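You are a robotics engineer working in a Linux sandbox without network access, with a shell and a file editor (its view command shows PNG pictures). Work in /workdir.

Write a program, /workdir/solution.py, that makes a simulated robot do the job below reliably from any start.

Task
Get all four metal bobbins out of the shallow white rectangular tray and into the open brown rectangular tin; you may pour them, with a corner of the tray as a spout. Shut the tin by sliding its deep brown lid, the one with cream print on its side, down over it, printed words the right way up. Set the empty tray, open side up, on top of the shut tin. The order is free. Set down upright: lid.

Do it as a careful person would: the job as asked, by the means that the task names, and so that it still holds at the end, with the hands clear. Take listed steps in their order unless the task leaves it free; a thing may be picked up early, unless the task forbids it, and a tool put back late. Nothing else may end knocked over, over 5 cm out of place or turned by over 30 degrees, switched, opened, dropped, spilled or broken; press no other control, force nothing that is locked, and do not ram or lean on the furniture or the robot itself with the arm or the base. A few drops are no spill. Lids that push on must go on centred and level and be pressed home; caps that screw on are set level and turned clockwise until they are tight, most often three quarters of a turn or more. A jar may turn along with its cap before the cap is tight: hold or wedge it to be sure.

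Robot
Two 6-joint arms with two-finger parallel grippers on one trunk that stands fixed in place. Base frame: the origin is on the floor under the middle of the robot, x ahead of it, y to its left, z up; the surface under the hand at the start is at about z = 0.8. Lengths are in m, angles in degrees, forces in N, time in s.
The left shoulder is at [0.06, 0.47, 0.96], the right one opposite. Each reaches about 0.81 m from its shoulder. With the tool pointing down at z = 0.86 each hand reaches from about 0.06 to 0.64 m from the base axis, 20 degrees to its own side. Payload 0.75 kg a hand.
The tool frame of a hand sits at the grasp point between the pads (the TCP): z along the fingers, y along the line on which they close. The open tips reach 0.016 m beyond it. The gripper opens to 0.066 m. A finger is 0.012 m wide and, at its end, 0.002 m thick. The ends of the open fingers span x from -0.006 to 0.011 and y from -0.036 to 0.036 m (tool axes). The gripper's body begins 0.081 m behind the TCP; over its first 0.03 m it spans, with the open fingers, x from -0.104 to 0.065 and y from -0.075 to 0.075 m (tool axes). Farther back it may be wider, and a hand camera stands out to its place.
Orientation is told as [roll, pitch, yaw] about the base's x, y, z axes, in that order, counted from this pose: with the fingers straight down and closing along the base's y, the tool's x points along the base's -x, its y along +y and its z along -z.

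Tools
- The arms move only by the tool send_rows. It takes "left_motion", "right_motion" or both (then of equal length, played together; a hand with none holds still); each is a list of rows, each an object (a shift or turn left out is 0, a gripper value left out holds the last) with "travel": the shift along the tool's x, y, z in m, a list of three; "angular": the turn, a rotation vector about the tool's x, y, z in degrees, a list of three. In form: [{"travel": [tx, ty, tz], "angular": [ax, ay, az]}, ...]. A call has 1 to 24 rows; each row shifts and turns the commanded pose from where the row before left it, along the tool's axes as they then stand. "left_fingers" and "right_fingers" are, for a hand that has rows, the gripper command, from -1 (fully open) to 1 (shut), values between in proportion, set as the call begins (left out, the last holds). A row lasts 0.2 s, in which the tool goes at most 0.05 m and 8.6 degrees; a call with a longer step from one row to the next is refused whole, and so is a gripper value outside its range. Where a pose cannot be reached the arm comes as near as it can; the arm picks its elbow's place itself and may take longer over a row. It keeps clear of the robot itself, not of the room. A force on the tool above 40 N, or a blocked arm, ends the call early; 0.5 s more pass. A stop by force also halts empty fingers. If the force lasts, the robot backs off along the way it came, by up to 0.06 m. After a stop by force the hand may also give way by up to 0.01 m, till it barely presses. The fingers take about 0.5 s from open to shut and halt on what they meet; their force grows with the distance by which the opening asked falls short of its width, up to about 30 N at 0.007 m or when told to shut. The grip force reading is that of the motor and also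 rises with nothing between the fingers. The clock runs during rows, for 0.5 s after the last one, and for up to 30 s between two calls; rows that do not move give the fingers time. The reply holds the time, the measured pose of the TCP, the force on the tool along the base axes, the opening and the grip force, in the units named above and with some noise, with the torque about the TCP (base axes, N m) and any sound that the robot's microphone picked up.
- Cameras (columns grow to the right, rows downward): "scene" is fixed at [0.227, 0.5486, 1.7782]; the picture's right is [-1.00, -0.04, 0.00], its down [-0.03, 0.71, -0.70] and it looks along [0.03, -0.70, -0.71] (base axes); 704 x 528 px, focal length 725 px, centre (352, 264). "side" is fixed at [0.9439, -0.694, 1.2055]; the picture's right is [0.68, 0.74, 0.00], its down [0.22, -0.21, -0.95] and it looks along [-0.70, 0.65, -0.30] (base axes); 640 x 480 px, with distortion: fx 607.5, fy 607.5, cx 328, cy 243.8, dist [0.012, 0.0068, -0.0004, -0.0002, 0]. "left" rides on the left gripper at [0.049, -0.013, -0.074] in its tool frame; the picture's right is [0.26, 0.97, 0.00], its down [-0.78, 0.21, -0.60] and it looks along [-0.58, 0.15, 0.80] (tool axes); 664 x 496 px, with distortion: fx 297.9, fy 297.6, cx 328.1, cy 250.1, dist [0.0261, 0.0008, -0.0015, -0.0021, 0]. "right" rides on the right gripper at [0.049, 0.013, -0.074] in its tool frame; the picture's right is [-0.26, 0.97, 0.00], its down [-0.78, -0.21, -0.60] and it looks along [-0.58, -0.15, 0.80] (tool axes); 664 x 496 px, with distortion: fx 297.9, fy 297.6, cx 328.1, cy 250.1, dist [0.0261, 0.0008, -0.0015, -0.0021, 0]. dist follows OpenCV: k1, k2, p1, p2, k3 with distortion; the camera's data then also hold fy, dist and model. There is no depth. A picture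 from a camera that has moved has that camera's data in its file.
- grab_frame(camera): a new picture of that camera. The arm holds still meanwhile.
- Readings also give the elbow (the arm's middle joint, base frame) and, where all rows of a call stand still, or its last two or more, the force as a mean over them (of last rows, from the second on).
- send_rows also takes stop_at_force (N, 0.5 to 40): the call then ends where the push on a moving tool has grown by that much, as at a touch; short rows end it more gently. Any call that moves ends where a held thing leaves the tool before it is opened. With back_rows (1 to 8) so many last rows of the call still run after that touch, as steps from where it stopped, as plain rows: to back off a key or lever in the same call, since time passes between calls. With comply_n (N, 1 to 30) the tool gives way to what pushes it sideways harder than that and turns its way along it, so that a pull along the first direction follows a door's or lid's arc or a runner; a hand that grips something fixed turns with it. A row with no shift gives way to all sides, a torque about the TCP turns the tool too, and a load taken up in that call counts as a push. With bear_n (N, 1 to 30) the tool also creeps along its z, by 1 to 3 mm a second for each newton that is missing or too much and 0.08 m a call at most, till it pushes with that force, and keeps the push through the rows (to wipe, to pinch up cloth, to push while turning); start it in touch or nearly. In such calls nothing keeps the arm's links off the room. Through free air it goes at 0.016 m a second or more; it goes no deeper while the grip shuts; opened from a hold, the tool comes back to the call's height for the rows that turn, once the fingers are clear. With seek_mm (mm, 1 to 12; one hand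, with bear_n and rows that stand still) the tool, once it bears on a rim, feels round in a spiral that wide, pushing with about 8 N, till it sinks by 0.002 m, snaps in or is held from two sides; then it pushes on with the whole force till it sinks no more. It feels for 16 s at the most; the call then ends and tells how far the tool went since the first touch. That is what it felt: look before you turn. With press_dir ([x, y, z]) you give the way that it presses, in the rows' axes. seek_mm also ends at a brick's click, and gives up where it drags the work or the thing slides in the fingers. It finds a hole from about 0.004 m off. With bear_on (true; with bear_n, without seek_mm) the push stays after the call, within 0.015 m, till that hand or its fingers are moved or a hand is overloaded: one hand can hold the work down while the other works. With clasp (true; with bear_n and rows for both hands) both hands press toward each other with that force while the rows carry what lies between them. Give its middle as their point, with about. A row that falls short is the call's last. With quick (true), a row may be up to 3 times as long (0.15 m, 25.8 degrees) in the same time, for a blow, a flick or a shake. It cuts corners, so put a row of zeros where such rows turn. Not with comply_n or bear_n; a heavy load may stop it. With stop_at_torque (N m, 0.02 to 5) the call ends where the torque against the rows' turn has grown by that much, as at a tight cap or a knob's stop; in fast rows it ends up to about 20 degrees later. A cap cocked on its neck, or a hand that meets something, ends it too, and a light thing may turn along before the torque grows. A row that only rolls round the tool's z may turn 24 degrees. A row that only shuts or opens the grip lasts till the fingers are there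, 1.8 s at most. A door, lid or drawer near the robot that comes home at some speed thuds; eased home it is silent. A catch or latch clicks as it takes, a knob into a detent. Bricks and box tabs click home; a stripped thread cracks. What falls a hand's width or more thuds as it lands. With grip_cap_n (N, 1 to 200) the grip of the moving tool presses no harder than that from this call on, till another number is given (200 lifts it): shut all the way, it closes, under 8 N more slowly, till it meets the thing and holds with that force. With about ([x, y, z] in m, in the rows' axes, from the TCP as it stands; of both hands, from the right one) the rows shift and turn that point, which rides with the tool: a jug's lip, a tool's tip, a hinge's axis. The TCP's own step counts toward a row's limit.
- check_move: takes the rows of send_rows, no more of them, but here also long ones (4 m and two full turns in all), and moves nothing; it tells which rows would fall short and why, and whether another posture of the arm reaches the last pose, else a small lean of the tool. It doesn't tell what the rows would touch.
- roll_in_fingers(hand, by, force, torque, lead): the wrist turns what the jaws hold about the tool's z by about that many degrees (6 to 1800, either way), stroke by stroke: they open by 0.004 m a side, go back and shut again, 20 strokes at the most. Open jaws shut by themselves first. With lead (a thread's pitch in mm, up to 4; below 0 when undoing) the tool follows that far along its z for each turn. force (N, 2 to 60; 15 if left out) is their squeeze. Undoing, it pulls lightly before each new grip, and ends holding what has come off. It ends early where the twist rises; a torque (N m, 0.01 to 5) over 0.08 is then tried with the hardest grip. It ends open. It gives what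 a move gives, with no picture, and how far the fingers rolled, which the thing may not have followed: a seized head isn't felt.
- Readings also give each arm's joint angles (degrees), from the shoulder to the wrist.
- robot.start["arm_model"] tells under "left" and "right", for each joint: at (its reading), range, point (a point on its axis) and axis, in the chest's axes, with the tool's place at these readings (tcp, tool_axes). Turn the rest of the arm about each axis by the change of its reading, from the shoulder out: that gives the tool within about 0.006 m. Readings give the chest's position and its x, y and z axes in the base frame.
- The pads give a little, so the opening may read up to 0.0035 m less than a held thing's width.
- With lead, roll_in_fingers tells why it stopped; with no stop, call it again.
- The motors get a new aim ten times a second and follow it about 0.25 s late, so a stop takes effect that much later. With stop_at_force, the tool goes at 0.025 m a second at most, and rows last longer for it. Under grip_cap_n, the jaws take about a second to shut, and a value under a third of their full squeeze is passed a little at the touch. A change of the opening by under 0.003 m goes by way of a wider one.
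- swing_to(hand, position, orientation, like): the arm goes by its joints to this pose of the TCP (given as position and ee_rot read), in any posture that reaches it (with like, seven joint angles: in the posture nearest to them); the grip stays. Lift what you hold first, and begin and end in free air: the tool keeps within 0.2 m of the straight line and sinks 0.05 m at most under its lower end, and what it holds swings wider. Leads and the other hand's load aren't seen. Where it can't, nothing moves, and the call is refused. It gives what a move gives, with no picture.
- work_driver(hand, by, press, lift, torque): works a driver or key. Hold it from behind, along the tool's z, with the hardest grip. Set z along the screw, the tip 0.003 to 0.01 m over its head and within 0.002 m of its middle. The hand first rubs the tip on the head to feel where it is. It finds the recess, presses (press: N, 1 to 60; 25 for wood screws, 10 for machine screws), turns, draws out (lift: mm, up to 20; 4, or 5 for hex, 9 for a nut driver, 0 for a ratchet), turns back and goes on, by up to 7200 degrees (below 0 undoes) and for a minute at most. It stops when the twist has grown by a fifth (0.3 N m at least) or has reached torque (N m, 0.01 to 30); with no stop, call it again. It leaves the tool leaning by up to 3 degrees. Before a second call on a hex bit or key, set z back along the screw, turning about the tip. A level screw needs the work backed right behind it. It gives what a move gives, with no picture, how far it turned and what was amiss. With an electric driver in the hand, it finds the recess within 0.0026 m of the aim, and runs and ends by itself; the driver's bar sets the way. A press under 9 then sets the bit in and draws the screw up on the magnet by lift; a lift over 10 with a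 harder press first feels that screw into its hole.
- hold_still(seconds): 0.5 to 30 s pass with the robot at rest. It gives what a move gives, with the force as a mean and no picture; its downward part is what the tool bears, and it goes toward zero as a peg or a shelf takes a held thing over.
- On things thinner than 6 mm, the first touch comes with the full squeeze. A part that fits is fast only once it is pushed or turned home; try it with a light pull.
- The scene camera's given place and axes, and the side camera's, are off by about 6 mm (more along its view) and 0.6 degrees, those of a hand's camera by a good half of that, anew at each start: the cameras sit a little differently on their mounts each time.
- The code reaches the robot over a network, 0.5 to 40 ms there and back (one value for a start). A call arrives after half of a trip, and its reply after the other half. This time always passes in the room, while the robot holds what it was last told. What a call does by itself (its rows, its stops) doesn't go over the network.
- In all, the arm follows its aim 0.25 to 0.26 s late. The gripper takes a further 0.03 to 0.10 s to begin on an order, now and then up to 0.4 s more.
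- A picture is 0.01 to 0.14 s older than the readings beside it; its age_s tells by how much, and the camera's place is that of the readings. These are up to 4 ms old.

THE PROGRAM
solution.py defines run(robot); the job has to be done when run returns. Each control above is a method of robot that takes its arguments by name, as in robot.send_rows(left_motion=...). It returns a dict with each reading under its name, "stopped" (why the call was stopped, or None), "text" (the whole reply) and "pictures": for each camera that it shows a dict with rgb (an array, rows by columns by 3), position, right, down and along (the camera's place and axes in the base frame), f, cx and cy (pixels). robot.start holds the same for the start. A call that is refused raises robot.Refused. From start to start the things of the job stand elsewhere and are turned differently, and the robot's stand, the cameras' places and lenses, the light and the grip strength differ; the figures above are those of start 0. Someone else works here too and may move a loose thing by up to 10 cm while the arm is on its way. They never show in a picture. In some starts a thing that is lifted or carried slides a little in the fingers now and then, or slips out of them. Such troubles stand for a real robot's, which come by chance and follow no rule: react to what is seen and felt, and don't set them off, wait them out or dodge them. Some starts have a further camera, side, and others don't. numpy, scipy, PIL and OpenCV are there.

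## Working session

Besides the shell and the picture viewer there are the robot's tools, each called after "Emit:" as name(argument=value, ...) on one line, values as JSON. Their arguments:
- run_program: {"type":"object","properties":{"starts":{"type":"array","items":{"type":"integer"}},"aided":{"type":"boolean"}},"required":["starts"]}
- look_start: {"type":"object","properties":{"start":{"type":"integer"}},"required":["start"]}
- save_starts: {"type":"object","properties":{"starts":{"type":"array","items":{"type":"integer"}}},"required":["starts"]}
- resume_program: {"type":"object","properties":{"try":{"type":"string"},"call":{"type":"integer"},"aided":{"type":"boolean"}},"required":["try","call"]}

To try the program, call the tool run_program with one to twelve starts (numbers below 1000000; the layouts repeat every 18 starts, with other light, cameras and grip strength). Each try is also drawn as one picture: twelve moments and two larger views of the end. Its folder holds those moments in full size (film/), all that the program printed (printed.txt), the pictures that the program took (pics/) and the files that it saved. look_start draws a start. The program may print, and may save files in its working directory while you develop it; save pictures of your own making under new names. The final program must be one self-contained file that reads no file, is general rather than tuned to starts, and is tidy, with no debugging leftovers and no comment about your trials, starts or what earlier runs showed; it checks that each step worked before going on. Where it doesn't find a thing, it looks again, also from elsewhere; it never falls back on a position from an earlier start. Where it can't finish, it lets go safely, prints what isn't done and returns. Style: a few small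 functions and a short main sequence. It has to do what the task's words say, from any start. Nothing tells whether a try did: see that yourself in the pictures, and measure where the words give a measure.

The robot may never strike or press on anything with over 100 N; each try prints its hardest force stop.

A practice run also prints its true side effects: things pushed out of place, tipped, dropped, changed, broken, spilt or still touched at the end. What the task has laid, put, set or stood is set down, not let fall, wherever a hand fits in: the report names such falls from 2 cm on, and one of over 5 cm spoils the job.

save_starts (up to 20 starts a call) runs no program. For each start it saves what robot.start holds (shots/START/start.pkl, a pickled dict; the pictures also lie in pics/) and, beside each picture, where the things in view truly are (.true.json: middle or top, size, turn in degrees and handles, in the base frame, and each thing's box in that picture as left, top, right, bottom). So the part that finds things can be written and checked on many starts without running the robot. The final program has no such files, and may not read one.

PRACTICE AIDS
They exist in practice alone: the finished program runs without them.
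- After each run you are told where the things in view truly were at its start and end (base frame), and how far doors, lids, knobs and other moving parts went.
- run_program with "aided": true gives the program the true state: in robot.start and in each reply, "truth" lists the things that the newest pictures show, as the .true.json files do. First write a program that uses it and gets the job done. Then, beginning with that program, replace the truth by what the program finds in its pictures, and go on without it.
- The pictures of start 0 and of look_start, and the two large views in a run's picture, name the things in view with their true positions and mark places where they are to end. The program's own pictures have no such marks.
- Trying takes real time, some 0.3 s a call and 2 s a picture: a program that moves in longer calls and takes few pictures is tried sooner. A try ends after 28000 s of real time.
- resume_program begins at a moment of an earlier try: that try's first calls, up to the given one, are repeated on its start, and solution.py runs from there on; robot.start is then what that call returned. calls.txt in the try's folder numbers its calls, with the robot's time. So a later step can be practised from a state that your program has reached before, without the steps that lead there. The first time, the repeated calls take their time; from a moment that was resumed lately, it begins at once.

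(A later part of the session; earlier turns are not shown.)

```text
   spot 223 left tray True share 0.99 at 0.367 -0.002 151.9 moved 3.0 true err [-2.5  3.1] -0.1
right [ 0.94  0.63 -0.51 -2.86  0.02  2.1  -0.1  -0.06] [-3.    2.   -1.53 -0.12 -0.2   0.04]
left [ 0.11  0.32 -0.41 -1.68  1.12  2.63  0.3  -0.1 ] [ 0.61 -1.11  0.54  0.07  0.22  0.05]
real 587 cpu 56 calls 224

start 114: the program ran to its end; ended at 580 s after 323 calls; force stops 0; side effects: none; picture: runs/011_start114/film.png
truly, at the start (base frame, m): full bobbin middle [0.285, 0.085, 0.809], turned -90.0 degrees; accessory tin middle [0.412, -0.218, 0.837], turned 43.0 degrees; empty bobbin middle [0.285, 0.035, 0.809], turned -90.0 degrees; empty bobbin middle [0.319, 0.035, 0.809], turned -90.0 degrees; full bobbin middle [0.319, 0.085, 0.809], turned -90.0 degrees; accessory tin lid middle [0.343, -0.411, 0.837], turned 17.0 degrees; bobbin tray middle [0.302, 0.06, 0.806], turned -90.0 degrees; leather tab middle [0.482, 0.065, 0.801], turned -83.0 degrees; leather strap middle [0.497, 0.125, 0.801], turned -95.0 degrees; leather strap middle [0.502, 0.185, 0.801], turned -86.0 degrees; heavy thread spool middle [0.592, 0.025, 0.822], turned -90.0 degrees; leather panel middle [0.57, -0.4, 0.801], turned -87.0 degrees
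truly, at the end (base frame, m): full bobbin middle [0.402, -0.226, 0.82], turned 45.0 degrees; accessory tin middle [0.413, -0.217, 0.837], turned 43.0 degrees; empty bobbin middle [0.404, -0.227, 0.809], turned -120.0 degrees; empty bobbin middle [0.426, -0.209, 0.809], turned -163.0 degrees; full bobbin middle [0.329, 0.091, 0.809], turned -135.0 degrees; accessory tin lid middle [0.343, -0.411, 0.837], turned 17.0 degrees; bobbin tray middle [0.303, 0.055, 0.806], turned -92.0 degrees; leather panel middle [0.57, -0.4, 0.801], turned -87.0 degrees; leather wax tin middle [0.56, -0.55, 0.811], turned -90.0 degrees; leather strap middle [0.502, 0.185, 0.801], turned -86.0 degrees
-1.5  0.6] -0.0
   spot 277 right tin False share 0.00 at 0.410 -0.217 43.0 moved 0.0 true err [-1.5  0.6] -0.0
   spot 279 right tin False share 0.00 at 0.410 -0.217 43.0 moved 0.0 true err [-1.5  0.6] -0.0
   spot 281 right tin False share 0.00 at 0.410 -0.217 43.0 moved 0.0 true err [-1.5  0.6] -0.0
   spot 284 right tin False share 0.00 at 0.410 -0.217 43.0 moved 0.0 true err [-1.5  0.6] -0.0
   spot 286 right tin False share 0.00 at 0.410 -0.217 43.0 moved 0.0 true err [-1.5  0.6] -0.0
   spot 288 right tin False share 0.00 at 0.410 -0.217 43.0 moved 0.0 true err [-1.5  0.6] -0.0
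   spot 291 right tin False share 0.05 at 0.410 -0.217 43.0 moved 0.0 true err [-1.5  0.6] -0.0
   spot 293 right tin False share 0.00 at 0.410 -0.217 43.0 moved 0.0 true err [-1.5  0.6] -0.0
   spot 295 right tin False share 0.69 at 0.410 -0.217 43.0 moved 0.0 true err [-1.5  0.6] -0.0
   spot 297 right tin True share 0.94 at 0.411 -0.217 43.0 moved 0.2 true err [-1.4  0.8] -0.0
   spot 300 right tin False share 0.23 at 0.411 -0.217 43.0 moved 0.0 true err [-1.4  0.8] -0.0
   spot 300 right lid True share 0.96 at 0.342 -0.411 16.7 moved 0.1 true err [-1.4  0.2] -0.3
      g302 z 0.908 err [ 1.5  0.5 -2.1] [0.2 0.1 0.1] F 6.0 w 0.0223 
      g303 z 0.892 err [1.9 1.1 6.4] [ 0.4 -0.7  0.1] F 10.6 w 0.0221 
      g304 z 0.878 err [ 0.8  1.2 15. ] [ 0.8 -1.   0.1] F 31.5 w 0.0223 
the right hand met something
      g305 z 0.899 err [-2.1  1.  -1.2] [-0.1  0.9 -0.2] F -7.4 w 0.0223 
      g306 z 0.911 err [-1.6 -1.2 -3.2] [-0.7  0.6 -0.2] F -9.0 w 0.0223 
      g311 z 0.856 err [-0.3  0.2  0.2] [-0.  -0.2  0.2] F 6.1 w 0.0218 
      g312 z 0.843 err [-0.7  0.6  0.5] [ 0.2 -0.   0.3] F 3.1 w 0.0218 
      g313 z 0.833 err [0.2 1.2 1.5] [ 0.5  0.  -0.1] F 5.5 w 0.022 
      g314 z 0.826 err [ 0.2 -0.9 -0.5] [-0.2  0.2 -0.1] F 6.5 w 0.022 
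      g315 z 0.821 err [ 0.7 -0.4  1.6] [-0.1 -0.1  0.2] F 9.0 w 0.022 
   grip 316 right 0.033 -> 0.033 force 0.2
      g317 z 0.828 err [-0.9 -1.5 -5.2] [-0.9  0.2 -0. ] F -2.2 w 0.0329 
      g318 z 0.839 err [ 1.3 -3.5 -4.8] [-0.7 -0.1  0.2] F -4.3 w 0.0329 
      g319 z 0.855 err [-1.5 -2.5 -1.6] [-0.6  0.5 -0. ] F -4.2 w 0.0329 
      g321 z 0.919 err [-0.7 -3.6 -3.1] [-0.9  0.2  0.2] F -9.3 w 0.0329 
not done: fill the tin
not done: shut the tin
not done: stack the tray
right [-0.04  0.45 -0.38  0.06  0.74 -2.86 -0.34  0.15] [-1.51  1.05  3.99  0.1  -0.37 -0.21]
left [0. 0. 0. 0. 0. 0. 0. 0.] [0. 0. 0. 0. 0. 0.]
real 1044 cpu 115 calls 323

start 115: the program ran to its end; ended at 515 s after 309 calls; force stops 0; side effects: none; picture: runs/011_start115/film.png
truly, at the start (base frame, m): full bobbin middle [0.293, 0.135, 0.809], turned -90.0 degrees; accessory tin middle [0.421, 0.003, 0.837], turned -110.0 degrees; empty bobbin middle [0.293, 0.085, 0.809], turned -90.0 degrees; empty bobbin middle [0.327, 0.085, 0.809], turned -90.0 degrees; full bobbin middle [0.327, 0.135, 0.809], turned -90.0 degrees; accessory tin lid middle [0.392, -0.233, 0.837], turned 134.0 degrees; bobbin tray middle [0.31, 0.11, 0.806], turned -90.0 degrees; leather tab middle [0.49, 0.115, 0.801], turned -83.0 degrees; leather strap middle [0.505, 0.175, 0.801], turned -95.0 degrees; leather strap middle [0.51, 0.235, 0.801], turned -86.0 degrees; heavy thread spool middle [0.6, 0.075, 0.822], turned -90.0 degrees
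truly, at the end (base frame, m): accessory tin middle [0.43, 0.005, 0.837], turned -109.0 degrees; accessory tin lid middle [0.43, 0.005, 0.842], turned -109.0 degrees; bobbin tray middle [0.437, 0.004, 0.885], turned -108.0 degrees; leather strap middle [0.51, 0.235, 0.801], turned -86.0 degrees; leather wax tin middle [0.61, -0.5, 0.811], turned -90.0 degrees; leather panel middle [0.62, -0.35, 0.801], turned -87.0 degrees; leather strap middle [0.505, 0.175, 0.801], turned -95.0 degrees
truly, parts that move: clutch knob turns from 0 (shut) to 60 (open) degrees: 0 at the start, 0 to 0 on the way, 0 at the end; hand wheel turns from 0 (shut) to 360 (open) degrees: 0 at the start, 0 to 0 on the way, 0 at the end; folding knee lever arm turns from 0 (shut) to 80 (open) degrees: -0 at the start, -0 to -0 on the way, -0 at the end; stitch width slider slides from 0 (shut) to 62 (open) mm: 0 at the start, 0 to 0 on the way, 0 at the end; desk lamp lower arm turns from -12 (shut) to 35 (open) degrees: 0 at the start, 0 to 0 on the way, 0 at the end
.5 w 0.0219 
      g286 z 0.839 err [-0.3  1.   1.8] [ 0.5 -0.1  0. ] F 2.4 w 0.0219 
      g287 z 0.827 err [ 0.1 -2.8 -2.1] [-0.3 -0.   0. ] F 2.8 w 0.0219 
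      g288 z 0.818 err [1.8 1.7 3.7] [ 0.1 -0.3  0. ] F 5.4 w 0.0219 
   grip 289 right 0 -> 0.0019 force 33.7
      g290 z 0.828 err [-1.5 -1.7 -6. ] [-0.5  0.1 -0.1] F -5.9 w 0.0019 rel [ -53.2 -152.6  -36. ] dyaw 19.0 tilt 1 0 base [0.43, 0.005, 0.842] est-true [-4.1 -0.2  4.4]
      g291 z 0.840 err [-2.  -2.5 -8.5] [-1.   0.5  0.1] F -8.8 w 0.0019 rel [ -51.9 -153.3  -26. ] dyaw 19.0 tilt 1 0 base [0.43, 0.005, 0.842] est-true [-3.6  0.1  3.9]
      g292 z 0.857 err [ 1.5 -0.8  0.4] [-0.2 -0.3  0. ] F -9.9 w 0.0019 rel [ -54.8 -151.1    0. ] dyaw 19.0 tilt 1 0 base [0.43, 0.005, 0.842] est-true [-3.2 -0.3  3.7]
   load 295 tray change [-4.06  0.09 -4.27 -1.4   0.22 -0.56] rel [ 28.7 104.  132. ] dyaw 1.0 tilt 1 0 base [0.43, 0.005, 0.842] est-true [-4.2 -3.8 -0.2]
   spot 295 right lid True share 1.00 at 0.427 0.005 70.9 moved 0.5 true err [-3.1 -0.3] -0.1
   load 297 tray change [ 0.28  0.04 -0.25 -0.25  0.46 -0.07] rel [-5.4  0.3 88. ] dyaw 1.0 tilt 2 0 base [0.43, 0.005, 0.842] est-true [-5.  -3.9 -0.5]
      g298 z 0.937 err [-1.4 -0.9  1. ] [-0.1 -0.1  0.1] F 1.7 w 0.0019 rel [-2.8 -1.  79. ] dyaw 1.0 tilt 2 0 base [0.43, 0.005, 0.842] est-true [-4.5 -4.2 -1. ]
      g299 z 0.924 err [ 0.5 -0.9  4.2] [ 0.4 -0.4  0. ] F 5.3 w 0.0019 rel [-3.5  0.9 69. ] dyaw 1.0 tilt 2 0 base [0.43, 0.005, 0.842] est-true [-4.6 -4.3 -0.8]
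      g300 z 0.914 err [ 0.4 -1.2 -0.9] [-0. -0.  0.] F 5.2 w 0.0019 rel [-2.5  1.2 54. ] dyaw 1.0 tilt 2 0 base [0.43, 0.005, 0.842] est-true [-4.7 -3.5 -0.9]
      g301 z 0.907 err [-0.5 -0.7 -2.9] [-0.2 -0.1 -0.1] F 6.7 w 0.0019 rel [-3.2 -0.  45. ] dyaw 1.0 tilt 2 0 base [0.43, 0.005, 0.842] est-true [-4.6 -4.  -0.9]
      g302 z 0.902 err [-0.8 -0.2 -1. ] [-0.1  0.4 -0. ] F 4.2 w 0.002 rel [-3.2 -0.  43. ] dyaw 1.0 tilt 0 0 base [0.43, 0.005, 0.842] est-true [-4.8 -3.6 -2. ]
   grip 303 right 0.022 -> 0.0218 force 0.1
      g304 z 0.906 err [-0.9 -0.1 -5.4] [-0.5  0.3  0.1] F -5.4 w 0.0219 
      g305 z 0.917 err [ 0.7  0.2 -0.6] [-0.   0.   0.2] F -1.3 w 0.0219 
   spot 308 right tray True share 0.88 at 0.434 -0.003 70.8 moved 11.9 true err [-3.4 -7.4] -1.2
right [ 0.05  0.13  0.15 -0.52  1.36 -2.7  -0.38 -0.08] [-1.72 -0.02  1.78 -0.32 -0.12 -0.31]
left [-0.8  -0.18  0.13  2.66  1.03  1.81 -0.18  0.19] [-4.29 -1.96 -7.3  -0.03 -0.11  0.  ]
real 896 cpu 107 calls 309

start 117: the program ran to its end; ended at 339 s after 223 calls; force stops 0; side effects: none; picture: runs/011_start117/film.png
truly, at the start (base frame, m): full bobbin middle [0.363, 0.206, 0.809], turned -90.0 degrees; accessory tin middle [0.433, -0.012, 0.837], turned -171.0 degrees; empty bobbin middle [0.363, 0.156, 0.809], turned -90.0 degrees; empty bobbin middle [0.397, 0.156, 0.809], turned -90.0 degrees; full bobbin middle [0.397, 0.206, 0.809], turned -90.0 degrees; accessory tin lid middle [0.398, -0.2, 0.837], turned -147.0 degrees; bobbin tray middle [0.38, 0.181, 0.806], turned -90.0 degrees; leather tab middle [0.56, 0.186, 0.801], turned -83.0 degrees; leather strap middle [0.575, 0.246, 0.801], turned -95.0 degrees; leather strap middle [0.58, 0.306, 0.801], turned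 -86.0 degrees; heavy thread spool middle [0.67, 0.146, 0.822], turned -90.0 degrees
truly, at the end (base frame, m): accessory tin middle [0.428, -0.005, 0.837], turned -171.0 degrees; accessory tin lid middle [0.429, -0.005, 0.842], turned -171.0 degrees; bobbin tray middle [0.427, -0.007, 0.885], turned -171.0 degrees; leather panel middle [0.57, -0.4, 0.801], turned -87.0 degrees; leather wax tin middle [0.56, -0.55, 0.811], turned -90.0 degrees; leather strap middle [0.58, 0.306, 0.801], turned -86.0 degrees; leather strap middle [0.575, 0.246, 0.801], turned -95.0 degrees; leather tab middle [0.56, 0.186, 0.801], turned -83.0 degrees
truly, parts that move: knee lever turns from 0 (shut) to 12 (open) degrees: -0 at the start, -0 to -0 on the way, -0 at the end
0. ] [0.1 0.  0.2] F 5.8 w 0.0219 
      g200 z 0.839 err [0.3 0.6 0.5] [-0.4 -0.3 -0.1] F 6.5 w 0.0219 
      g201 z 0.827 err [-1.9  3.  -2.5] [0.5 0.5 0.2] F 4.1 w 0.0219 
      g202 z 0.818 err [ 1.  -1.4  3.8] [-0.1 -0.2  0.1] F 8.6 w 0.022 
   grip 203 left 0 -> 0.0016 force 33.0
      g204 z 0.828 err [-1.4  3.2 -3.7] [0.7 0.5 0.2] F -9.2 w 0.0016 rel [  23.6 -176.9  -34. ] dyaw 81.0 tilt 0 0 base [0.429, -0.005, 0.842] est-true [-2.4  2.6  4.3]
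      g205 z 0.840 err [-1.7  1.4 -1. ] [0.5 0.4 0.2] F -9.2 w 0.0016 rel [  23.9 -174.9  -20. ] dyaw 81.0 tilt 0 0 base [0.429, -0.005, 0.842] est-true [-2.7  2.8  5. ]
      g206 z 0.857 err [-1.4  1.1  1. ] [ 0.2  0.2 -0.2] F -9.9 w 0.0016 rel [  23.9 -174.9   -1. ] dyaw 81.0 tilt 0 0 base [0.429, -0.005, 0.842] est-true [-2.4  2.5  4.9]
   load 209 tray change [0. 0. 0. 0. 0. 0.] rel [-106.7  -66.1  145. ] dyaw 20.0 tilt 1 0 base [0.429, -0.005, 0.842] est-true [-0.1  8.6  3.7]
   spot 209 left lid True share 0.92 at 0.431 -0.001 9.1 moved 0.2 true err [2.2 4.2] 0.1
   load 211 tray change [ 0.08  0.54 -4.23 -0.06  0.44  0.18] rel [-0.7  2.1 86. ] dyaw 0.0 tilt 1 0 base [0.429, -0.005, 0.842] est-true [3.2 8.3 0.1]
      g212 z 0.936 err [-0.1 -0.9  2.8] [ 0.1 -0.2  0. ] F 1.1 w 0.0016 rel [ 1.8  4.8 80. ] dyaw 0.0 tilt 1 0 base [0.429, -0.005, 0.842] est-true [ 3.   8.3 -0.2]
      g213 z 0.923 err [-1.1 -1.1  3.5] [-0.5 -0.4 -0.2] F 4.4 w 0.0016 rel [ 2.8  4.6 68. ] dyaw 0.0 tilt 0 0 base [0.429, -0.005, 0.842] est-true [ 3.   8.2 -0.5]
      g214 z 0.913 err [-1.3  0.4 -2.6] [0.1 0.2 0. ] F 1.5 w 0.0016 rel [ 1.5  2.8 52. ] dyaw 0.0 tilt 1 0 base [0.429, -0.005, 0.842] est-true [ 1.9  7.7 -0.6]
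      g215 z 0.906 err [0.1 1.3 0.4] [ 0.4  0.3 -0.1] F 3.8 w 0.0016 rel [ 0.3  2.  47. ] dyaw 0.0 tilt 1 0 base [0.429, -0.005, 0.842] est-true [2.3 7.5 0.4]
      g216 z 0.901 err [ 1.3 -1.5  1.8] [-0.3 -0.4  0.1] F 4.9 w 0.0016 rel [-0.2  5.1 44. ] dyaw 0.0 tilt 0 0 base [0.429, -0.005, 0.842] est-true [ 2.4  7.7 -0.2]
   grip 217 left 0.022 -> 0.0217 force 0.2
      g218 z 0.906 err [-1.7  0.1 -5.6] [ 0.4  0.4 -0.1] F -2.4 w 0.0217 
      g219 z 0.918 err [-1.3 -0.2 -4. ] [ 0.2  0.4 -0.2] F -3.8 w 0.0216 
   spot 222 left tray True share 0.96 at 0.430 -0.003 -170.7 moved 2.2 true err [2.9 4.5] 0.3
right [ 0.43  0.38 -0.34 -0.65 -1.18 -1.28 -0.07 -0.  ] [ 4.81 -1.24 -6.68 -0.11 -0.   -0.09]
left [ 0.36  0.54 -0.72 -1.9   0.08 -0.36  0.16 -0.24] [-1.48 -1.81 -0.06  0.01  0.56  0.07]
real 584 cpu 53 calls 223

start 118: the program ran to its end; ended at 320 s after 218 calls; force stops 0; side effects: none; picture: runs/011_start118/film.png
truly, at the start (base frame, m): full bobbin middle [0.413, -0.017, 0.809], turned -90.0 degrees; accessory tin middle [0.37, -0.166, 0.837], turned 148.0 degrees; empty bobbin middle [0.413, -0.067, 0.809], turned -90.0 degrees; empty bobbin middle [0.447, -0.067, 0.809], turned -90.0 degrees; full bobbin middle [0.447, -0.017, 0.809], turned -90.0 degrees; accessory tin lid middle [0.355, -0.31, 0.837], turned -8.0 degrees; bobbin tray middle [0.43, -0.042, 0.806], turned -90.0 degrees; leather panel middle [0.62, -0.35, 0.801], turned -87.0 degrees; leather wax tin middle [0.61, -0.5, 0.811], turned -90.0 degrees; leather tab middle [0.61, -0.037, 0.801], turned -83.0 degrees; nail brush middle [0.77, -0.33, 0.817], turned -85.0 degrees; leather strap middle [0.625, 0.023, 0.801], turned -95.0 degrees; sponge middle [0.62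, -0.63, 0.816]; leather strap middle [0.63, 0.083, 0.801], turned -86.0 degrees; dip dish middle [0.77, -0.47, 0.815], turned -90.0 degrees
truly, at the end (base frame, m): full bobbin middle [0.358, -0.149, 0.82], turned -32.0 degrees; accessory tin middle [0.37, -0.157, 0.837], turned 148.0 degrees; empty bobbin middle [0.357, -0.147, 0.809], turned -34.0 degrees; empty bobbin middle [0.376, -0.162, 0.809], turned -33.0 degrees; full bobbin middle [0.393, -0.183, 0.815], turned 48.0 degrees; accessory tin lid middle [0.37, -0.157, 0.842], turned -32.0 degrees; bobbin tray middle [0.37, -0.158, 0.885], turned 148.0 degrees; leather wax tin middle [0.61, -0.5, 0.811], turned -90.0 degrees; leather panel middle [0.62, -0.35, 0.801], turned -87.0 degrees
-0.4 -2.3] [-0.2 -0.6  0. ] F 2.5 w 0.0219 
      g194 z 0.840 err [-0.7  0.9 -1.3] [-0.2 -0.3  0. ] F 5.4 w 0.0219 
      g195 z 0.828 err [-1.1 -0.   0.4] [ 0.1 -0.1  0.2] F 5.6 w 0.0219 
      g196 z 0.818 err [-0.3  0.2  2.1] [-0.  -0.   0.2] F 8.0 w 0.0221 
   grip 197 right 0 -> 0.0019 force 32.7
      g198 z 0.827 err [-0.6 -0.7 -5.5] [-0.3  0.3 -0.1] F -4.2 w 0.0019 rel [ -6.3 123.4 -36. ] dyaw -58.0 tilt 0 0 base [0.37, -0.157, 0.842] est-true [-2.2 -2.9  3.2]
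      g199 z 0.839 err [-1.9 -3.  -9.8] [-0.8  0.6  0.1] F -9.5 w 0.0019 rel [ -6.1 121.2 -28. ] dyaw -58.0 tilt 1 0 base [0.37, -0.157, 0.842] est-true [-2.5 -3.1  2.9]
      g200 z 0.856 err [-0.7 -1.4 -0.4] [ 0.1 -0.1 -0.3] F -10.8 w 0.0019 rel [ -6.3 123.4  -2. ] dyaw -58.0 tilt 0 0 base [0.37, -0.157, 0.842] est-true [-2.3 -3.6  3.4]
   load 204 tray change [ 5.27 -0.32 -7.43 -1.06  2.41 -0.1 ] rel [   3.  -106.6  140. ] dyaw 0.0 tilt 3 0 base [0.37, -0.157, 0.842] est-true [-6.7 -6.9 -0.5]
   spot 204 right lid True share 1.00 at 0.365 -0.166 -33.7 moved 0.3 true err [-4.6 -8.8] -1.7
   load 206 tray change [-0.16 -0.25 -0.04  0.53 -0.02 -0.06] rel [ 3.2 -5.1 94. ] dyaw 0.0 tilt 1 0 base [0.37, -0.157, 0.842] est-true [-4.9 -7.4 -0.2]
      g207 z 0.938 err [-1.6  0.7 -2.3] [ 0.   0.  -0.1] F 4.5 w 0.0019 rel [-0.3 -1.4 75. ] dyaw 0.0 tilt 0 0 base [0.37, -0.157, 0.842] est-true [-5.1 -7.1 -0.3]
      g208 z 0.925 err [-2.2  0.8 -2.3] [0.  0.3 0.2] F 5.7 w 0.0019 rel [-1.2 -1.9 62. ] dyaw 0.0 tilt 0 0 base [0.37, -0.157, 0.842] est-true [-4.7 -7.  -0.3]
      g209 z 0.915 err [ 1.1 -2.  -1.7] [-0.3 -0.1  0.3] F 6.0 w 0.0019 rel [ 2.4 -2.  52. ] dyaw 0.0 tilt 0 0 base [0.37, -0.157, 0.842] est-true [-4.5 -7.8  0.3]
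      g210 z 0.908 err [-0.5 -0.6  0.1] [-0.2 -0.2 -0.1] F 6.0 w 0.0019 rel [ 1.1 -1.7 47. ] dyaw 0.0 tilt 0 0 base [0.37, -0.157, 0.842] est-true [-5.1 -7.4  0.1]
      g211 z 0.903 err [0.3 0.  0.5] [-0.1 -0.3 -0.2] F 11.7 w 0.0019 rel [ 0.5 -0.8 43. ] dyaw 0.0 tilt 1 0 base [0.37, -0.157, 0.842] est-true [-4.3 -7.8 -0.5]
   grip 212 right 0.022 -> 0.0218 force 0.0
      g213 z 0.907 err [-3.  -1.4 -6.8] [-0.3  0.6 -0.1] F -6.6 w 0.0218 
      g214 z 0.919 err [ 0.2 -2.4 -2.4] [-0.8  0.   0.4] F -8.8 w 0.0218 
   spot 217 right tray True share 0.93 at 0.366 -0.166 146.4 moved 1.1 true err [-3.8 -8.1] -1.6
right [ 0.22 -0.3   0.69 -2.8   1.7   2.96 -0.14  0.  ] [-0.78 -1.09 -4.46 -0.2   0.04  0.02]
left [0. 0. 0. 0. 0. 0. 0. 0.] [0. 0. 0. 0. 0. 0.]
real 572 cpu 53 calls 218

start 119: the program ran to its end; ended at 341 s after 230 calls; force stops 0; side effects: none; picture: runs/011_start119/film.png
truly, at the start (base frame, m): full bobbin middle [0.363, -0.006, 0.809], turned -90.0 degrees; accessory tin middle [0.275, -0.243, 0.837], turned 59.0 degrees; empty bobbin middle [0.363, -0.056, 0.809], turned -90.0 degrees; empty bobbin middle [0.397, -0.056, 0.809], turned -90.0 degrees; full bobbin middle [0.397, -0.006, 0.809], turned -90.0 degrees; accessory tin lid middle [0.467, -0.346, 0.837], turned -88.0 degrees; bobbin tray middle [0.38, -0.031, 0.806], turned -90.0 degrees; leather wax tin middle [0.56, -0.45, 0.811], turned -90.0 degrees; leather tab middle [0.56, -0.026, 0.801], turned -83.0 degrees; leather panel middle [0.57, -0.3, 0.801], turned -87.0 degrees; sponge middle [0.57, -0.58, 0.816]; leather strap middle [0.575, 0.034, 0.801], turned -95.0 degrees; leather strap middle [0.58, 0.094, 0.801], turned -86.0 degrees; dip dish middle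 [0.72, -0.42, 0.815], turned -90.0 degrees; heavy thread spool middle [0.67, -0.066, 0.822], turned -90.0 degrees
truly, at the end (base frame, m): full bobbin middle [0.292, -0.24, 0.82], turned -87.0 degrees; accessory tin middle [0.283, -0.251, 0.837], turned 61.0 degrees; empty bobbin middle [0.276, -0.263, 0.809], turned -135.0 degrees; empty bobbin middle [0.291, -0.237, 0.809], turned -135.0 degrees; full bobbin middle [0.278, -0.263, 0.82], turned -92.0 degrees; accessory tin lid middle [0.283, -0.25, 0.842], turned -119.0 degrees; bobbin tray middle [0.283, -0.249, 0.885], turned -119.0 degrees; leather wax tin middle [0.56, -0.45, 0.811], turned -90.0 degrees; sponge middle [0.57, -0.58, 0.816]; leather panel middle [0.57, -0.3, 0.801], turned -87.0 degrees
 z 0.854 err [-0.3  0.3  0.8] [-0.   0.1 -0.2] F 6.2 w 0.022 
      g207 z 0.840 err [ 0.1 -0.1 -0.1] [0.2 0.1 0.2] F 5.9 w 0.022 
      g208 z 0.828 err [ 1.8 -1.7 -0.3] [-0.6 -0.6  0.2] F 5.0 w 0.022 
      g209 z 0.818 err [1.  0.1 1.9] [-0.2 -0.1  0.1] F 9.7 w 0.0224 
   grip 210 right 0 -> 0.002 force 32.5
      g211 z 0.825 err [-1.2 -0.8 -5.7] [-0.3  0.4 -0.1] F -5.0 w 0.002 rel [-228.2  -13.3  -36. ] dyaw 28.0 tilt 0 0 base [0.283, -0.25, 0.842] est-true [-8.9  6.8  2. ]
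      g212 z 0.837 err [ 0.1 -4.2 -8.3] [-1.4  0.1  0.3] F -9.5 w 0.002 rel [-226.  -11.  -26.] dyaw 29.0 tilt 1 0 base [0.283, -0.25, 0.842] est-true [-8.6  6.5  1.4]
      g213 z 0.854 err [ 0.1 -0.2 -0.8] [-0.1 -0.1 -0.1] F -9.3 w 0.002 rel [-229.5  -12.9   -2. ] dyaw 28.0 tilt 0 0 base [0.283, -0.25, 0.842] est-true [-8.7  6.4  1.8]
   load 216 tray change [-1.26  0.05 -1.37 -1.1   0.34 -0.08] rel [-12.1 106.5 147. ] dyaw 0.0 tilt 0 0 base [0.283, -0.25, 0.842] est-true [-6.5  6.6 -0.1]
   spot 216 right lid True share 0.83 at 0.276 -0.245 -118.3 moved 0.1 true err [-7.3  4.8] 0.7
   load 218 tray change [ 0.25  0.13 -0.91 -0.91 -0.03  0.09] rel [-1.5  2.6 98. ] dyaw 0.0 tilt 1 0 base [0.283, -0.25, 0.842] est-true [-6.8  4.8 -2.5]
      g219 z 0.935 err [-0.7  0.8  0.7] [ 0.6 -0.2 -0.1] F 6.2 w 0.002 rel [-0.4 -1.4 80. ] dyaw 0.0 tilt 3 0 base [0.283, -0.25, 0.842] est-true [-7.   4.6 -2.3]
      g220 z 0.922 err [ 3.6 -0.5  0. ] [-0.5 -0.6  0.5] F 6.2 w 0.002 rel [-1.9  3.5 66. ] dyaw 1.0 tilt 2 0 base [0.283, -0.25, 0.842] est-true [-7.8  4.3 -2. ]
      g221 z 0.912 err [ 1.1 -0.8 -0.1] [-0.2 -0.3 -0.1] F 7.0 w 0.002 rel [ 0.4  1.4 56. ] dyaw 0.0 tilt 2 0 base [0.283, -0.25, 0.842] est-true [-7.2  5.  -2.1]
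      g222 z 0.905 err [-0.7  0.4  0.1] [ 0.2  0.  -0.5] F 7.3 w 0.002 rel [-0.4 -1.4 49. ] dyaw 0.0 tilt 2 0 base [0.283, -0.25, 0.842] est-true [-7.   4.2 -1.9]
      g223 z 0.900 err [-0.4  0.5  0.5] [ 0.5 -0.3  0.2] F 8.6 w 0.002 rel [-0.9 -0.5 45. ] dyaw 0.0 tilt 2 0 base [0.283, -0.25, 0.842] est-true [-7.7  4.2 -2.5]
   grip 224 right 0.022 -> 0.022 force 0.0
      g225 z 0.905 err [-2.7 -1.6 -3.6] [-0.3  0.5  0. ] F -8.5 w 0.022 
      g226 z 0.917 err [ 1.  -2.2 -0.9] [-0.7 -0.3 -0.1] F -9.8 w 0.022 
   spot 229 right tray True share 0.99 at 0.277 -0.244 62.1 moved 1.8 true err [-6.4  5. ] 1.1
right [-0.13  0.09 -0.28  2.7   1.32 -1.6  -0.62  0.13] [ 1.6   0.47 -5.74  0.37 -0.11 -0.01]
left [0. 0. 0. 0. 0. 0. 0. 0.] [0. 0. 0. 0. 0. 0.]
real 587 cpu 55 calls 230

start 120: the program ran to its end; ended at 378 s after 245 calls; force stops 0; side effects: none; picture: runs/011_start120/film.png
truly, at the start (base frame, m): full bobbin middle [0.263, 0.085, 0.809], turned -90.0 degrees; accessory tin middle [0.379, -0.069, 0.837], turned 133.0 degrees; empty bobbin middle [0.263, 0.035, 0.809], turned -90.0 degrees; empty bobbin middle [0.297, 0.035, 0.809], turned -90.0 degrees; full bobbin middle [0.297, 0.085, 0.809], turned -90.0 degrees; accessory tin lid middle [0.333, -0.317, 0.837], turned 69.0 degrees; bobbin tray middle [0.28, 0.06, 0.806], turned -90.0 degrees; leather tab middle [0.46, 0.065, 0.801], turned -83.0 degrees; leather strap middle [0.475, 0.125, 0.801], turned -95.0 degrees; leather strap middle [0.48, 0.185, 0.801], turned -86.0 degrees; heavy thread spool middle [0.57, 0.025, 0.822], turned -90.0 degrees; leather panel middle [0.57, -0.4, 0.801], turned -87.0 degrees
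truly, at the end (base frame, m): full bobbin middle [0.374, -0.058, 0.82], turned -62.0 degrees; accessory tin middle [0.386, -0.067, 0.837], turned 133.0 degrees; empty bobbin middle [0.375, -0.056, 0.809], turned -62.0 degrees; empty bobbin middle [0.396, -0.077, 0.809], turned -47.0 degrees; full bobbin middle [0.394, -0.074, 0.82], turned -131.0 degrees; accessory tin lid middle [0.386, -0.066, 0.842], turned 133.0 degrees; bobbin tray middle [0.38, -0.058, 0.885], turned -48.0 degrees; leather panel middle [0.57, -0.4, 0.801], turned -87.0 degrees; leather wax tin middle [0.56, -0.55, 0.811], turned -90.0 degrees; leather strap middle [0.48, 0.185, 0.801], turned -86.0 degrees
 
      g221 z 0.854 err [-0.4  0.4 -1.1] [ 0.1  0.  -0. ] F 4.9 w 0.0218 
      g222 z 0.840 err [ 0.9 -1.   0.2] [-0.1  0.2 -0.1] F 5.6 w 0.0218 
      g223 z 0.828 err [ 2.4 -0.6  0.2] [ 0.2 -0.2 -0. ] F 6.0 w 0.0218 
      g224 z 0.818 err [-0.  -0.8  2.1] [-0.  -0.2 -0. ] F 6.5 w 0.0219 
   grip 225 right 0 -> 0.0016 force 28.9
      g226 z 0.826 err [-1.5 -1.9 -6.7] [-0.5  0.2 -0.1] F -4.5 w 0.0016 rel [167.1 -23.2 -36. ] dyaw -46.0 tilt 0 0 base [0.386, -0.066, 0.842] est-true [-5.2  0.9  1.5]
      g227 z 0.838 err [-2.7 -2.8 -7.1] [-1.   0.4  0.3] F -8.1 w 0.0016 rel [166.3 -21.1 -25. ] dyaw -45.0 tilt 1 0 base [0.386, -0.066, 0.842] est-true [-5.4  2.   2.1]
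      g228 z 0.855 err [-0.3  0.9  1. ] [-0.1 -0.1  0.1] F -9.2 w 0.0016 rel [167.9 -25.3   0. ] dyaw -46.0 tilt 0 0 base [0.386, -0.066, 0.842] est-true [-5.1  1.7  2.2]
   load 231 tray change [0. 0. 0. 0. 0. 0.] rel [122.1  29.7 139. ] dyaw 20.0 tilt 1 0 base [0.386, -0.066, 0.842] est-true [-4. -0.  2.]
   spot 231 right lid True share 1.00 at 0.382 -0.063 132.5 moved 0.6 true err [-3.6  2.6] -0.5
   load 233 tray change [0. 0. 0. 0. 0. 0.] rel [ 0.7 -0.7 86. ] dyaw 0.0 tilt 1 0 base [0.386, -0.066, 0.842] est-true [-3.7  1.4  3. ]
      g234 z 0.931 err [0.3 0.5 0.6] [-0.   0.1  0. ] F 2.1 w 0.0016 rel [ 0.8 -2.1 75. ] dyaw 0.0 tilt 0 0 base [0.386, -0.066, 0.842] est-true [-4.3  1.   2.6]
      g235 z 0.918 err [ 0.4 -0.1  1.6] [ 0.2 -0.2 -0.3] F 6.5 w 0.0016 rel [ 0.  -1.4 63. ] dyaw -1.0 tilt 0 0 base [0.386, -0.066, 0.842] est-true [-4.2  1.4  2.6]
      g236 z 0.908 err [ 0.6  0.1 -0. ] [-0.1  0.2 -0.1] F 5.9 w 0.0016 rel [ 0.8 -2.1 51. ] dyaw 0.0 tilt 0 0 base [0.386, -0.066, 0.842] est-true [-3.9  0.7  3. ]
      g237 z 0.901 err [-0.2 -0.8  0.8] [-0.1  0.2 -0.1] F 6.5 w 0.0016 rel [ 0.7 -0.7 45. ] dyaw 0.0 tilt 0 0 base [0.386, -0.066, 0.842] est-true [-3.8  0.8  2.8]
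      g238 z 0.896 err [0.8 0.4 2.8] [ 0.3 -0.3  0.1] F 16.8 w 0.0016 rel [ 0.8 -2.1 43. ] dyaw 0.0 tilt 0 0 base [0.386, -0.066, 0.842] est-true [-3.8  0.9  1.8]
   grip 239 right 0.022 -> 0.0219 force 0.6
      g240 z 0.905 err [-2.4 -1.5 -5.5] [-0.6  0.5  0. ] F -7.6 w 0.0219 
      g241 z 0.917 err [ 0.5  0.5 -4.7] [-0.3  0.5  0.1] F -9.1 w 0.0219 
   spot 244 right tray True share 0.94 at 0.376 -0.056 132.3 moved 10.0 true err [-3.8  1.5] 0.3
right [-0.05 -0.07  0.06  1.18 -0.01 -1.24 -0.33  0.01] [ 2.77  0.06  4.66 -0.06  0.03 -0.27]
left [0. 0. 0. 0. 0. 0. 0. 0.] [0. 0. 0. 0. 0. 0.]
real 658 cpu 63 calls 245

start 123: the program ran to its end; ended at 331 s after 223 calls; force stops 0; side effects: none; picture: runs/011_start123/film.png
truly, at the start (base frame, m): full bobbin middle [0.363, 0.01, 0.809], turned -90.0 degrees; accessory tin middle [0.435, -0.228, 0.837], turned -45.0 degrees; empty bobbin middle [0.363, -0.04, 0.809], turned -90.0 degrees; empty bobbin middle [0.397, -0.04, 0.809], turned -90.0 degrees; full bobbin middle [0.397, 0.01, 0.809], turned -90.0 degrees; accessory tin lid middle [0.372, -0.345, 0.837], turned 166.0 degrees; bobbin tray middle [0.38, -0.015, 0.806], turned -90.0 degrees; leather tab middle [0.56, -0.01, 0.801], turned -83.0 degrees; leather strap middle [0.575, 0.05, 0.801], turned -95.0 degrees; leather strap middle [0.58, 0.11, 0.801], turned -86.0 degrees; leather panel middle [0.57, -0.4, 0.801], turned -87.0 degrees
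truly, at the end (base frame, m): full bobbin middle [0.443, -0.23, 0.82], turned -44.0 degrees; accessory tin middle [0.436, -0.221, 0.837], turned -45.0 degrees; empty bobbin middle [0.425, -0.21, 0.809], turned -44.0 degrees; empty bobbin middle [0.444, -0.23, 0.809], turned -44.0 degrees; full bobbin middle [0.422, -0.213, 0.82], turned -60.0 degrees; accessory tin lid middle [0.436, -0.22, 0.842], turned 135.0 degrees; bobbin tray middle [0.427, -0.214, 0.885], turned -45.0 degrees; leather panel middle [0.57, -0.4, 0.801], turned -87.0 degrees; leather wax tin middle [0.56, -0.55, 0.811], turned -90.0 degrees
[-0.2  0.2  0. ] F 5.4 w 0.0221 
      g199 z 0.854 err [0.4 0.7 0.3] [ 0.3 -0.1 -0.1] F 5.7 w 0.0221 
      g200 z 0.840 err [-0.7 -0.5  0.1] [-0.2  0.2 -0.1] F 5.0 w 0.0221 
      g201 z 0.828 err [ 0.3  0.3 -0.1] [-0.1  0.2 -0.1] F 4.9 w 0.0221 
      g202 z 0.818 err [1.4 0.2 1.6] [ 0.2 -0.3  0.1] F 9.1 w 0.022 
   grip 203 right 0 -> 0.0022 force 22.2
      g204 z 0.826 err [-2.3 -2.7 -5.2] [-0.8  0.7  0.1] F -6.4 w 0.0022 rel [ 195.9 -116.7  -35. ] dyaw -44.0 tilt 1 0 base [0.435, -0.22, 0.842] est-true [3.4 0.3 1.8]
      g205 z 0.838 err [-2.1 -2.6 -6.3] [-1.   0.8  0.1] F -9.2 w 0.0022 rel [ 195.9 -116.7  -24. ] dyaw -44.0 tilt 1 0 base [0.435, -0.22, 0.842] est-true [3.7 0.5 1.7]
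      g206 z 0.855 err [-0.5 -1.8  1.3] [-0.4  0.2 -0.3] F -8.7 w 0.0022 rel [ 195.2 -118.8    0. ] dyaw -45.0 tilt 0 0 base [0.435, -0.22, 0.842] est-true [3.2 0.2 2.3]
   load 209 tray change [0. 0. 0. 0. 0. 0.] rel [124.5 -12.7 145. ] dyaw 1.0 tilt 1 0 base [0.435, -0.22, 0.842] est-true [3.5 0.7 1. ]
   spot 209 right lid True share 0.97 at 0.438 -0.220 -45.0 moved 0.6 true err [ 2.6 -0.1] -0.0
   load 211 tray change [0. 0. 0. 0. 0. 0.] rel [  2.8   0.  101. ] dyaw 1.0 tilt 0 0 base [0.435, -0.22, 0.842] est-true [3.7 1.3 2. ]
      g212 z 0.931 err [ 0.6 -1.3 -0.2] [-0.   0.1  0.1] F 5.8 w 0.0022 rel [-0.7  2.1 75. ] dyaw 0.0 tilt 0 0 base [0.435, -0.22, 0.842] est-true [4.2 0.6 1.8]
      g213 z 0.918 err [-0.3  0.5  1.3] [-0.   0.1 -0. ] F 5.6 w 0.0022 rel [-0.   1.4 63. ] dyaw 0.0 tilt 0 0 base [0.435, -0.22, 0.842] est-true [3.3 1.4 2.3]
      g214 z 0.908 err [ 0.3  0.8 -0.4] [-0.   0.1 -0. ] F 5.6 w 0.0022 rel [ 0.7  0.7 52. ] dyaw 0.0 tilt 0 0 base [0.435, -0.22, 0.842] est-true [3.9 0.7 1.6]
      g215 z 0.901 err [-0.7 -0.1  0. ] [-0.   0.1  0.3] F 5.3 w 0.0022 rel [ 0.7  2.1 45. ] dyaw 0.0 tilt 0 0 base [0.435, -0.22, 0.842] est-true [3.9 0.9 2. ]
      g216 z 0.896 err [-0.1  0.2  2.2] [ 0.  -0.1  0.2] F 12.1 w 0.0022 rel [ 0.7  2.1 43. ] dyaw 0.0 tilt 0 0 base [0.436, -0.22, 0.842] est-true [3.4 1.1 1.2]
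   grip 217 right 0.022 -> 0.022 force 0.0
      g218 z 0.904 err [-1.1 -0.6 -1.8] [-0.3  0.7 -0.1] F -5.0 w 0.0217 
      g219 z 0.916 err [-1.1 -0.4 -1.3] [-0.3  0.6 -0.1] F -5.2 w 0.0217 
   spot 222 right tray True share 0.97 at 0.430 -0.213 -45.1 moved 9.8 true err [3.3 0.7] -0.1
right [-0.03  0.44 -0.59  0.61 -0.5  -0.48 -0.4   0.1 ] [-1.7   2.93  1.75  0.29  0.07 -0.01]
left [0. 0. 0. 0. 0. 0. 0. 0.] [0. 0. 0. 0. 0. 0.]
real 601 cpu 57 calls 223

start 124: the program ran to its end; ended at 348 s after 229 calls; force stops 0; side effects: none; picture: runs/011_start124/film.png
truly, at the start (base frame, m): full bobbin middle [0.413, 0.146, 0.809], turned -90.0 degrees; accessory tin middle [0.336, -0.052, 0.837], turned -166.0 degrees; empty bobbin middle [0.413, 0.096, 0.809], turned -90.0 degrees; empty bobbin middle [0.447, 0.096, 0.809], turned -90.0 degrees; full bobbin middle [0.447, 0.146, 0.809], turned -90.0 degrees; accessory tin lid middle [0.501, -0.134, 0.837], turned 116.0 degrees; bobbin tray middle [0.43, 0.121, 0.806], turned -90.0 degrees; leather tab middle [0.61, 0.126, 0.801], turned -83.0 degrees; leather strap middle [0.625, 0.186, 0.801], turned -95.0 degrees; leather strap middle [0.63, 0.246, 0.801], turned -86.0 degrees
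truly, at the end (base frame, m): accessory tin middle [0.331, -0.044, 0.837], turned -166.0 degrees; accessory tin lid middle [0.331, -0.044, 0.842], turned 14.0 degrees; bobbin tray middle [0.334, -0.045, 0.885], turned 14.0 degrees; leather wax tin middle [0.61, -0.45, 0.811], turned -90.0 degrees; leather panel middle [0.62, -0.3, 0.801], turned -87.0 degrees; sponge middle [0.62, -0.58, 0.816]
0.2] F 6.1 w 0.0219 
      g205 z 0.840 err [ 0.3  0.3 -0.6] [-0.  -0.2 -0.1] F 5.7 w 0.0219 
      g206 z 0.828 err [ 1.2 -0.7 -0.4] [-0.  -0.2 -0. ] F 5.9 w 0.0219 
      g207 z 0.818 err [ 0.2 -0.9  2.7] [-0.3 -0.2  0. ] F 9.3 w 0.022 
   grip 208 left 0 -> 0.0019 force 22.2
      g209 z 0.827 err [-2.9  0.7 -4.6] [0.3 0.7 0.2] F -5.8 w 0.0019 rel [121.  113.1 -35. ] dyaw 76.0 tilt 1 0 base [0.331, -0.044, 0.842] est-true [-12.4   1.3   3.3]
      g210 z 0.839 err [-1.4  0.9 -8.1] [0.6 0.6 0.1] F -9.5 w 0.0019 rel [121.9 112.9 -27. ] dyaw 76.0 tilt 1 0 base [0.331, -0.044, 0.842] est-true [-12.    1.4   3.8]
      g211 z 0.856 err [1.3 0.4 2.9] [ 0.1 -0.4 -0.3] F -4.4 w 0.0019 rel [124.6 111.2   1. ] dyaw 76.0 tilt 1 0 base [0.331, -0.044, 0.842] est-true [-12.3   1.9   3.8]
   load 215 tray change [0. 0. 0. 0. 0. 0.] rel [  5.9 -63.3 156. ] dyaw 0.0 tilt 18 0 base [0.331, -0.044, 0.842] est-true [-14.9  -0.1   4.7]
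   spot 215 left lid True share 0.93 at 0.320 -0.045 -165.3 moved 0.1 true err [-11.2  -1. ] 0.7
   load 217 tray change [0. 0. 0. 0. 0. 0.] rel [ 3.6 -6.1 94. ] dyaw 0.0 tilt 2 0 base [0.331, -0.044, 0.842] est-true [-14.2  -1.2   5.4]
      g218 z 0.931 err [ -0.6   4.9 -11.2] [1.4 0.7 0.1] F 3.1 w 0.0019 rel [ 3.2  4.4 61. ] dyaw 0.0 tilt 3 0 base [0.331, -0.044, 0.842] est-true [-13.7  -1.2   4.8]
      g219 z 0.918 err [ 0.6  1.2 -1.9] [0.5 0.3 0.2] F 2.0 w 0.0019 rel [ 3.4  1.2 57. ] dyaw 0.0 tilt 3 0 base [0.331, -0.044, 0.842] est-true [-13.6  -1.9   5.1]
      g220 z 0.908 err [ 0.4 -0.4 -1.3] [-0.2  0.1  0. ] F 1.3 w 0.0019 rel [ 2.9 -0.7 48. ] dyaw 0.0 tilt 3 0 base [0.331, -0.044, 0.842] est-true [-13.8  -1.4   4.7]
      g221 z 0.901 err [-0.1 -0.1  3. ] [-0.3 -0.2  0.1] F 3.1 w 0.0019 rel [ 2.9 -0.7 45. ] dyaw 0.0 tilt 2 0 base [0.331, -0.044, 0.842] est-true [-14.3  -1.1   5. ]
      g222 z 0.896 err [ 0.3 -0.3  5.4] [-0.3 -0.6 -0. ] F 7.6 w 0.0019 rel [ 2.9 -0.7 44. ] dyaw 0.0 tilt 2 1 base [0.331, -0.044, 0.842] est-true [-13.9  -1.3   3.4]
   grip 223 left 0.022 -> 0.0221 force 0.1
      g224 z 0.905 err [-0.5  1.2 -5.8] [0.5 0.2 0. ] F -1.7 w 0.0219 
      g225 z 0.917 err [ 0.5 -0.7 -1.1] [0.5 0.1 0. ] F 1.1 w 0.0219 
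   spot 228 left tray True share 1.00 at 0.322 -0.044 15.0 moved 2.2 true err [-12.    0.6] 1.0
right [ 0.57 -0.21  0.86 -1.13  1.86  3.07 -0.2  -0.17] [ 2.87  1.04 -2.08 -0.19 -0.09  0.04]
left [-0.45 -0.3   0.56  1.89  3.13 -1.05 -0.37  0.18] [ 0.34  1.29 -7.63  0.    0.07  0.08]
real 600 cpu 60 calls 229

start 125: the program ran to its end; ended at 233 s after 114 calls; force stops 0; side effects: none; picture: runs/011_start125/film.png
truly, at the start (base frame, m): full bobbin middle [0.29, 0.085, 0.809], turned -90.0 degrees; accessory tin middle [0.307, -0.12, 0.837], turned -90.0 degrees; empty bobbin middle [0.29, 0.035, 0.809], turned -90.0 degrees; empty bobbin middle [0.324, 0.035, 0.809], turned -90.0 degrees; full bobbin middle [0.324, 0.085, 0.809], turned -90.0 degrees; accessory tin lid middle [0.401, -0.204, 0.837], turned -96.0 degrees; bobbin tray middle [0.307, 0.06, 0.806], turned -90.0 degrees; leather tab middle [0.487, 0.065, 0.801], turned -83.0 degrees; leather strap middle [0.502, 0.125, 0.801], turned -95.0 degrees; leather strap middle [0.507, 0.185, 0.801], turned -86.0 degrees; heavy thread spool middle [0.597, 0.025, 0.822], turned -90.0 degrees
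truly, at the end (base frame, m): full bobbin middle [0.289, 0.085, 0.809], turned -91.0 degrees; accessory tin middle [0.307, -0.12, 0.837], turned -90.0 degrees; empty bobbin middle [0.306, -0.107, 0.809], turned -104.0 degrees; empty bobbin middle [0.308, -0.134, 0.809], turned -105.0 degrees; full bobbin middle [0.324, 0.084, 0.809], turned -91.0 degrees; accessory tin lid middle [0.401, -0.204, 0.837], turned -96.0 degrees; bobbin tray middle [0.306, 0.059, 0.806], turned -90.0 degrees; leather panel middle [0.62, -0.4, 0.801], turned -87.0 degrees; leather wax tin middle [0.61, -0.55, 0.811], turned -90.0 degrees; leather strap middle [0.507, 0.185, 0.801], turned -86.0 degrees
89.3 moved 0.3 true err [-8.   7.7] 0.7
   bobbins 80
the bobbin is no longer there
   spot 83 right tray True share 0.99 at 0.298 0.067 -89.3 moved 0.1 true err [-7.9  7.7] 0.7
   bobbins 83 [-7.9  7.2] [-8.4  7.7]
   spot 85 right tray True share 0.97 at 0.298 0.067 -89.3 moved 0.1 true err [-7.8  7.6] 0.7
   bobbins 85
the bobbin is no longer there
   spot 87 right tray True share 0.99 at 0.298 0.067 -89.3 moved 0.1 true err [-7.8  7.6] 0.7
   bobbins 87 [-7.8  7.1] [-8.3  7.6]
   spot 89 right tray True share 1.00 at 0.298 0.067 -89.3 moved 0.1 true err [-7.7  7.6] 0.7
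   bobbins 89
the bobbin is no longer there
   spot 91 right tray True share 0.99 at 0.298 0.067 -89.3 moved 0.1 true err [-7.7  7.6] 0.7
   bobbins 91 [-7.7  7.1] [-8.2  7.6]
   spot 93 right tray True share 1.00 at 0.298 0.066 -89.3 moved 0.1 true err [-7.6  7.5] 0.7
   bobbins 93
the bobbin is no longer there
   spot 95 right tray True share 0.99 at 0.298 0.066 -89.3 moved 0.0 true err [-7.6  7.5] 0.7
   bobbins 95 [-7.6  7. ] [-8.1  7.5]
   spot 97 right tray True share 1.00 at 0.298 0.066 -89.3 moved 0.1 true err [-7.5  7.4] 0.7
   bobbins 97
the bobbin is no longer there
   spot 99 right tray True share 0.99 at 0.299 0.066 -89.3 moved 0.0 true err [-7.5  7.4] 0.7
   bobbins 99 [-7.5  6.9] [-8.   7.4]
   spot 101 right tray True share 1.00 at 0.299 0.066 -89.3 moved 0.1 true err [-7.5  7.4] 0.7
   bobbins 101
the bobbin is no longer there
   spot 103 right tray True share 0.99 at 0.299 0.066 -89.3 moved 0.0 true err [-7.4  7.4] 0.7
   bobbins 103 [-7.4  6.9] [-7.9  7.9]
   spot 105 right tray True share 1.00 at 0.299 0.066 -89.3 moved 0.1 true err [-7.4  7.3] 0.7
   bobbins 105
the bobbin is no longer there
   spot 107 right tray True share 0.99 at 0.299 0.066 -89.3 moved 0.0 true err [-7.4  7.3] 0.7
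   bobbins 107 [-7.4  6.8] [-7.9  7.3]
   spot 109 right tray True share 1.00 at 0.299 0.066 -89.3 moved 0.0 true err [-7.4  7.3] 0.7
   bobbins 109
the bobbin is no longer there
   spot 111 right tray True share 0.99 at 0.299 0.066 -89.3 moved 0.0 true err [-7.4  7.3] 0.7
   bobbins 111 [-7.4  6.8] [-7.9  7.3]
   spot 113 right tray True share 1.00 at 0.299 0.066 -89.3 moved 0.0 true err [-7.4  7.3] 0.7
   bobbins 113
the bobbin is no longer there
not done: fill the tin
not done: shut the tin
not done: stack the tray
right [-0.19 -0.15  0.06  2.97  0.33 -0.11 -0.21 -0.15] [-3.02 -0.46 -0.99  0.18  0.14  0.09]
left [0. 0. 0. 0. 0. 0. 0. 0.] [0. 0. 0. 0. 0. 0.]
real 409 cpu 64 calls 114
```

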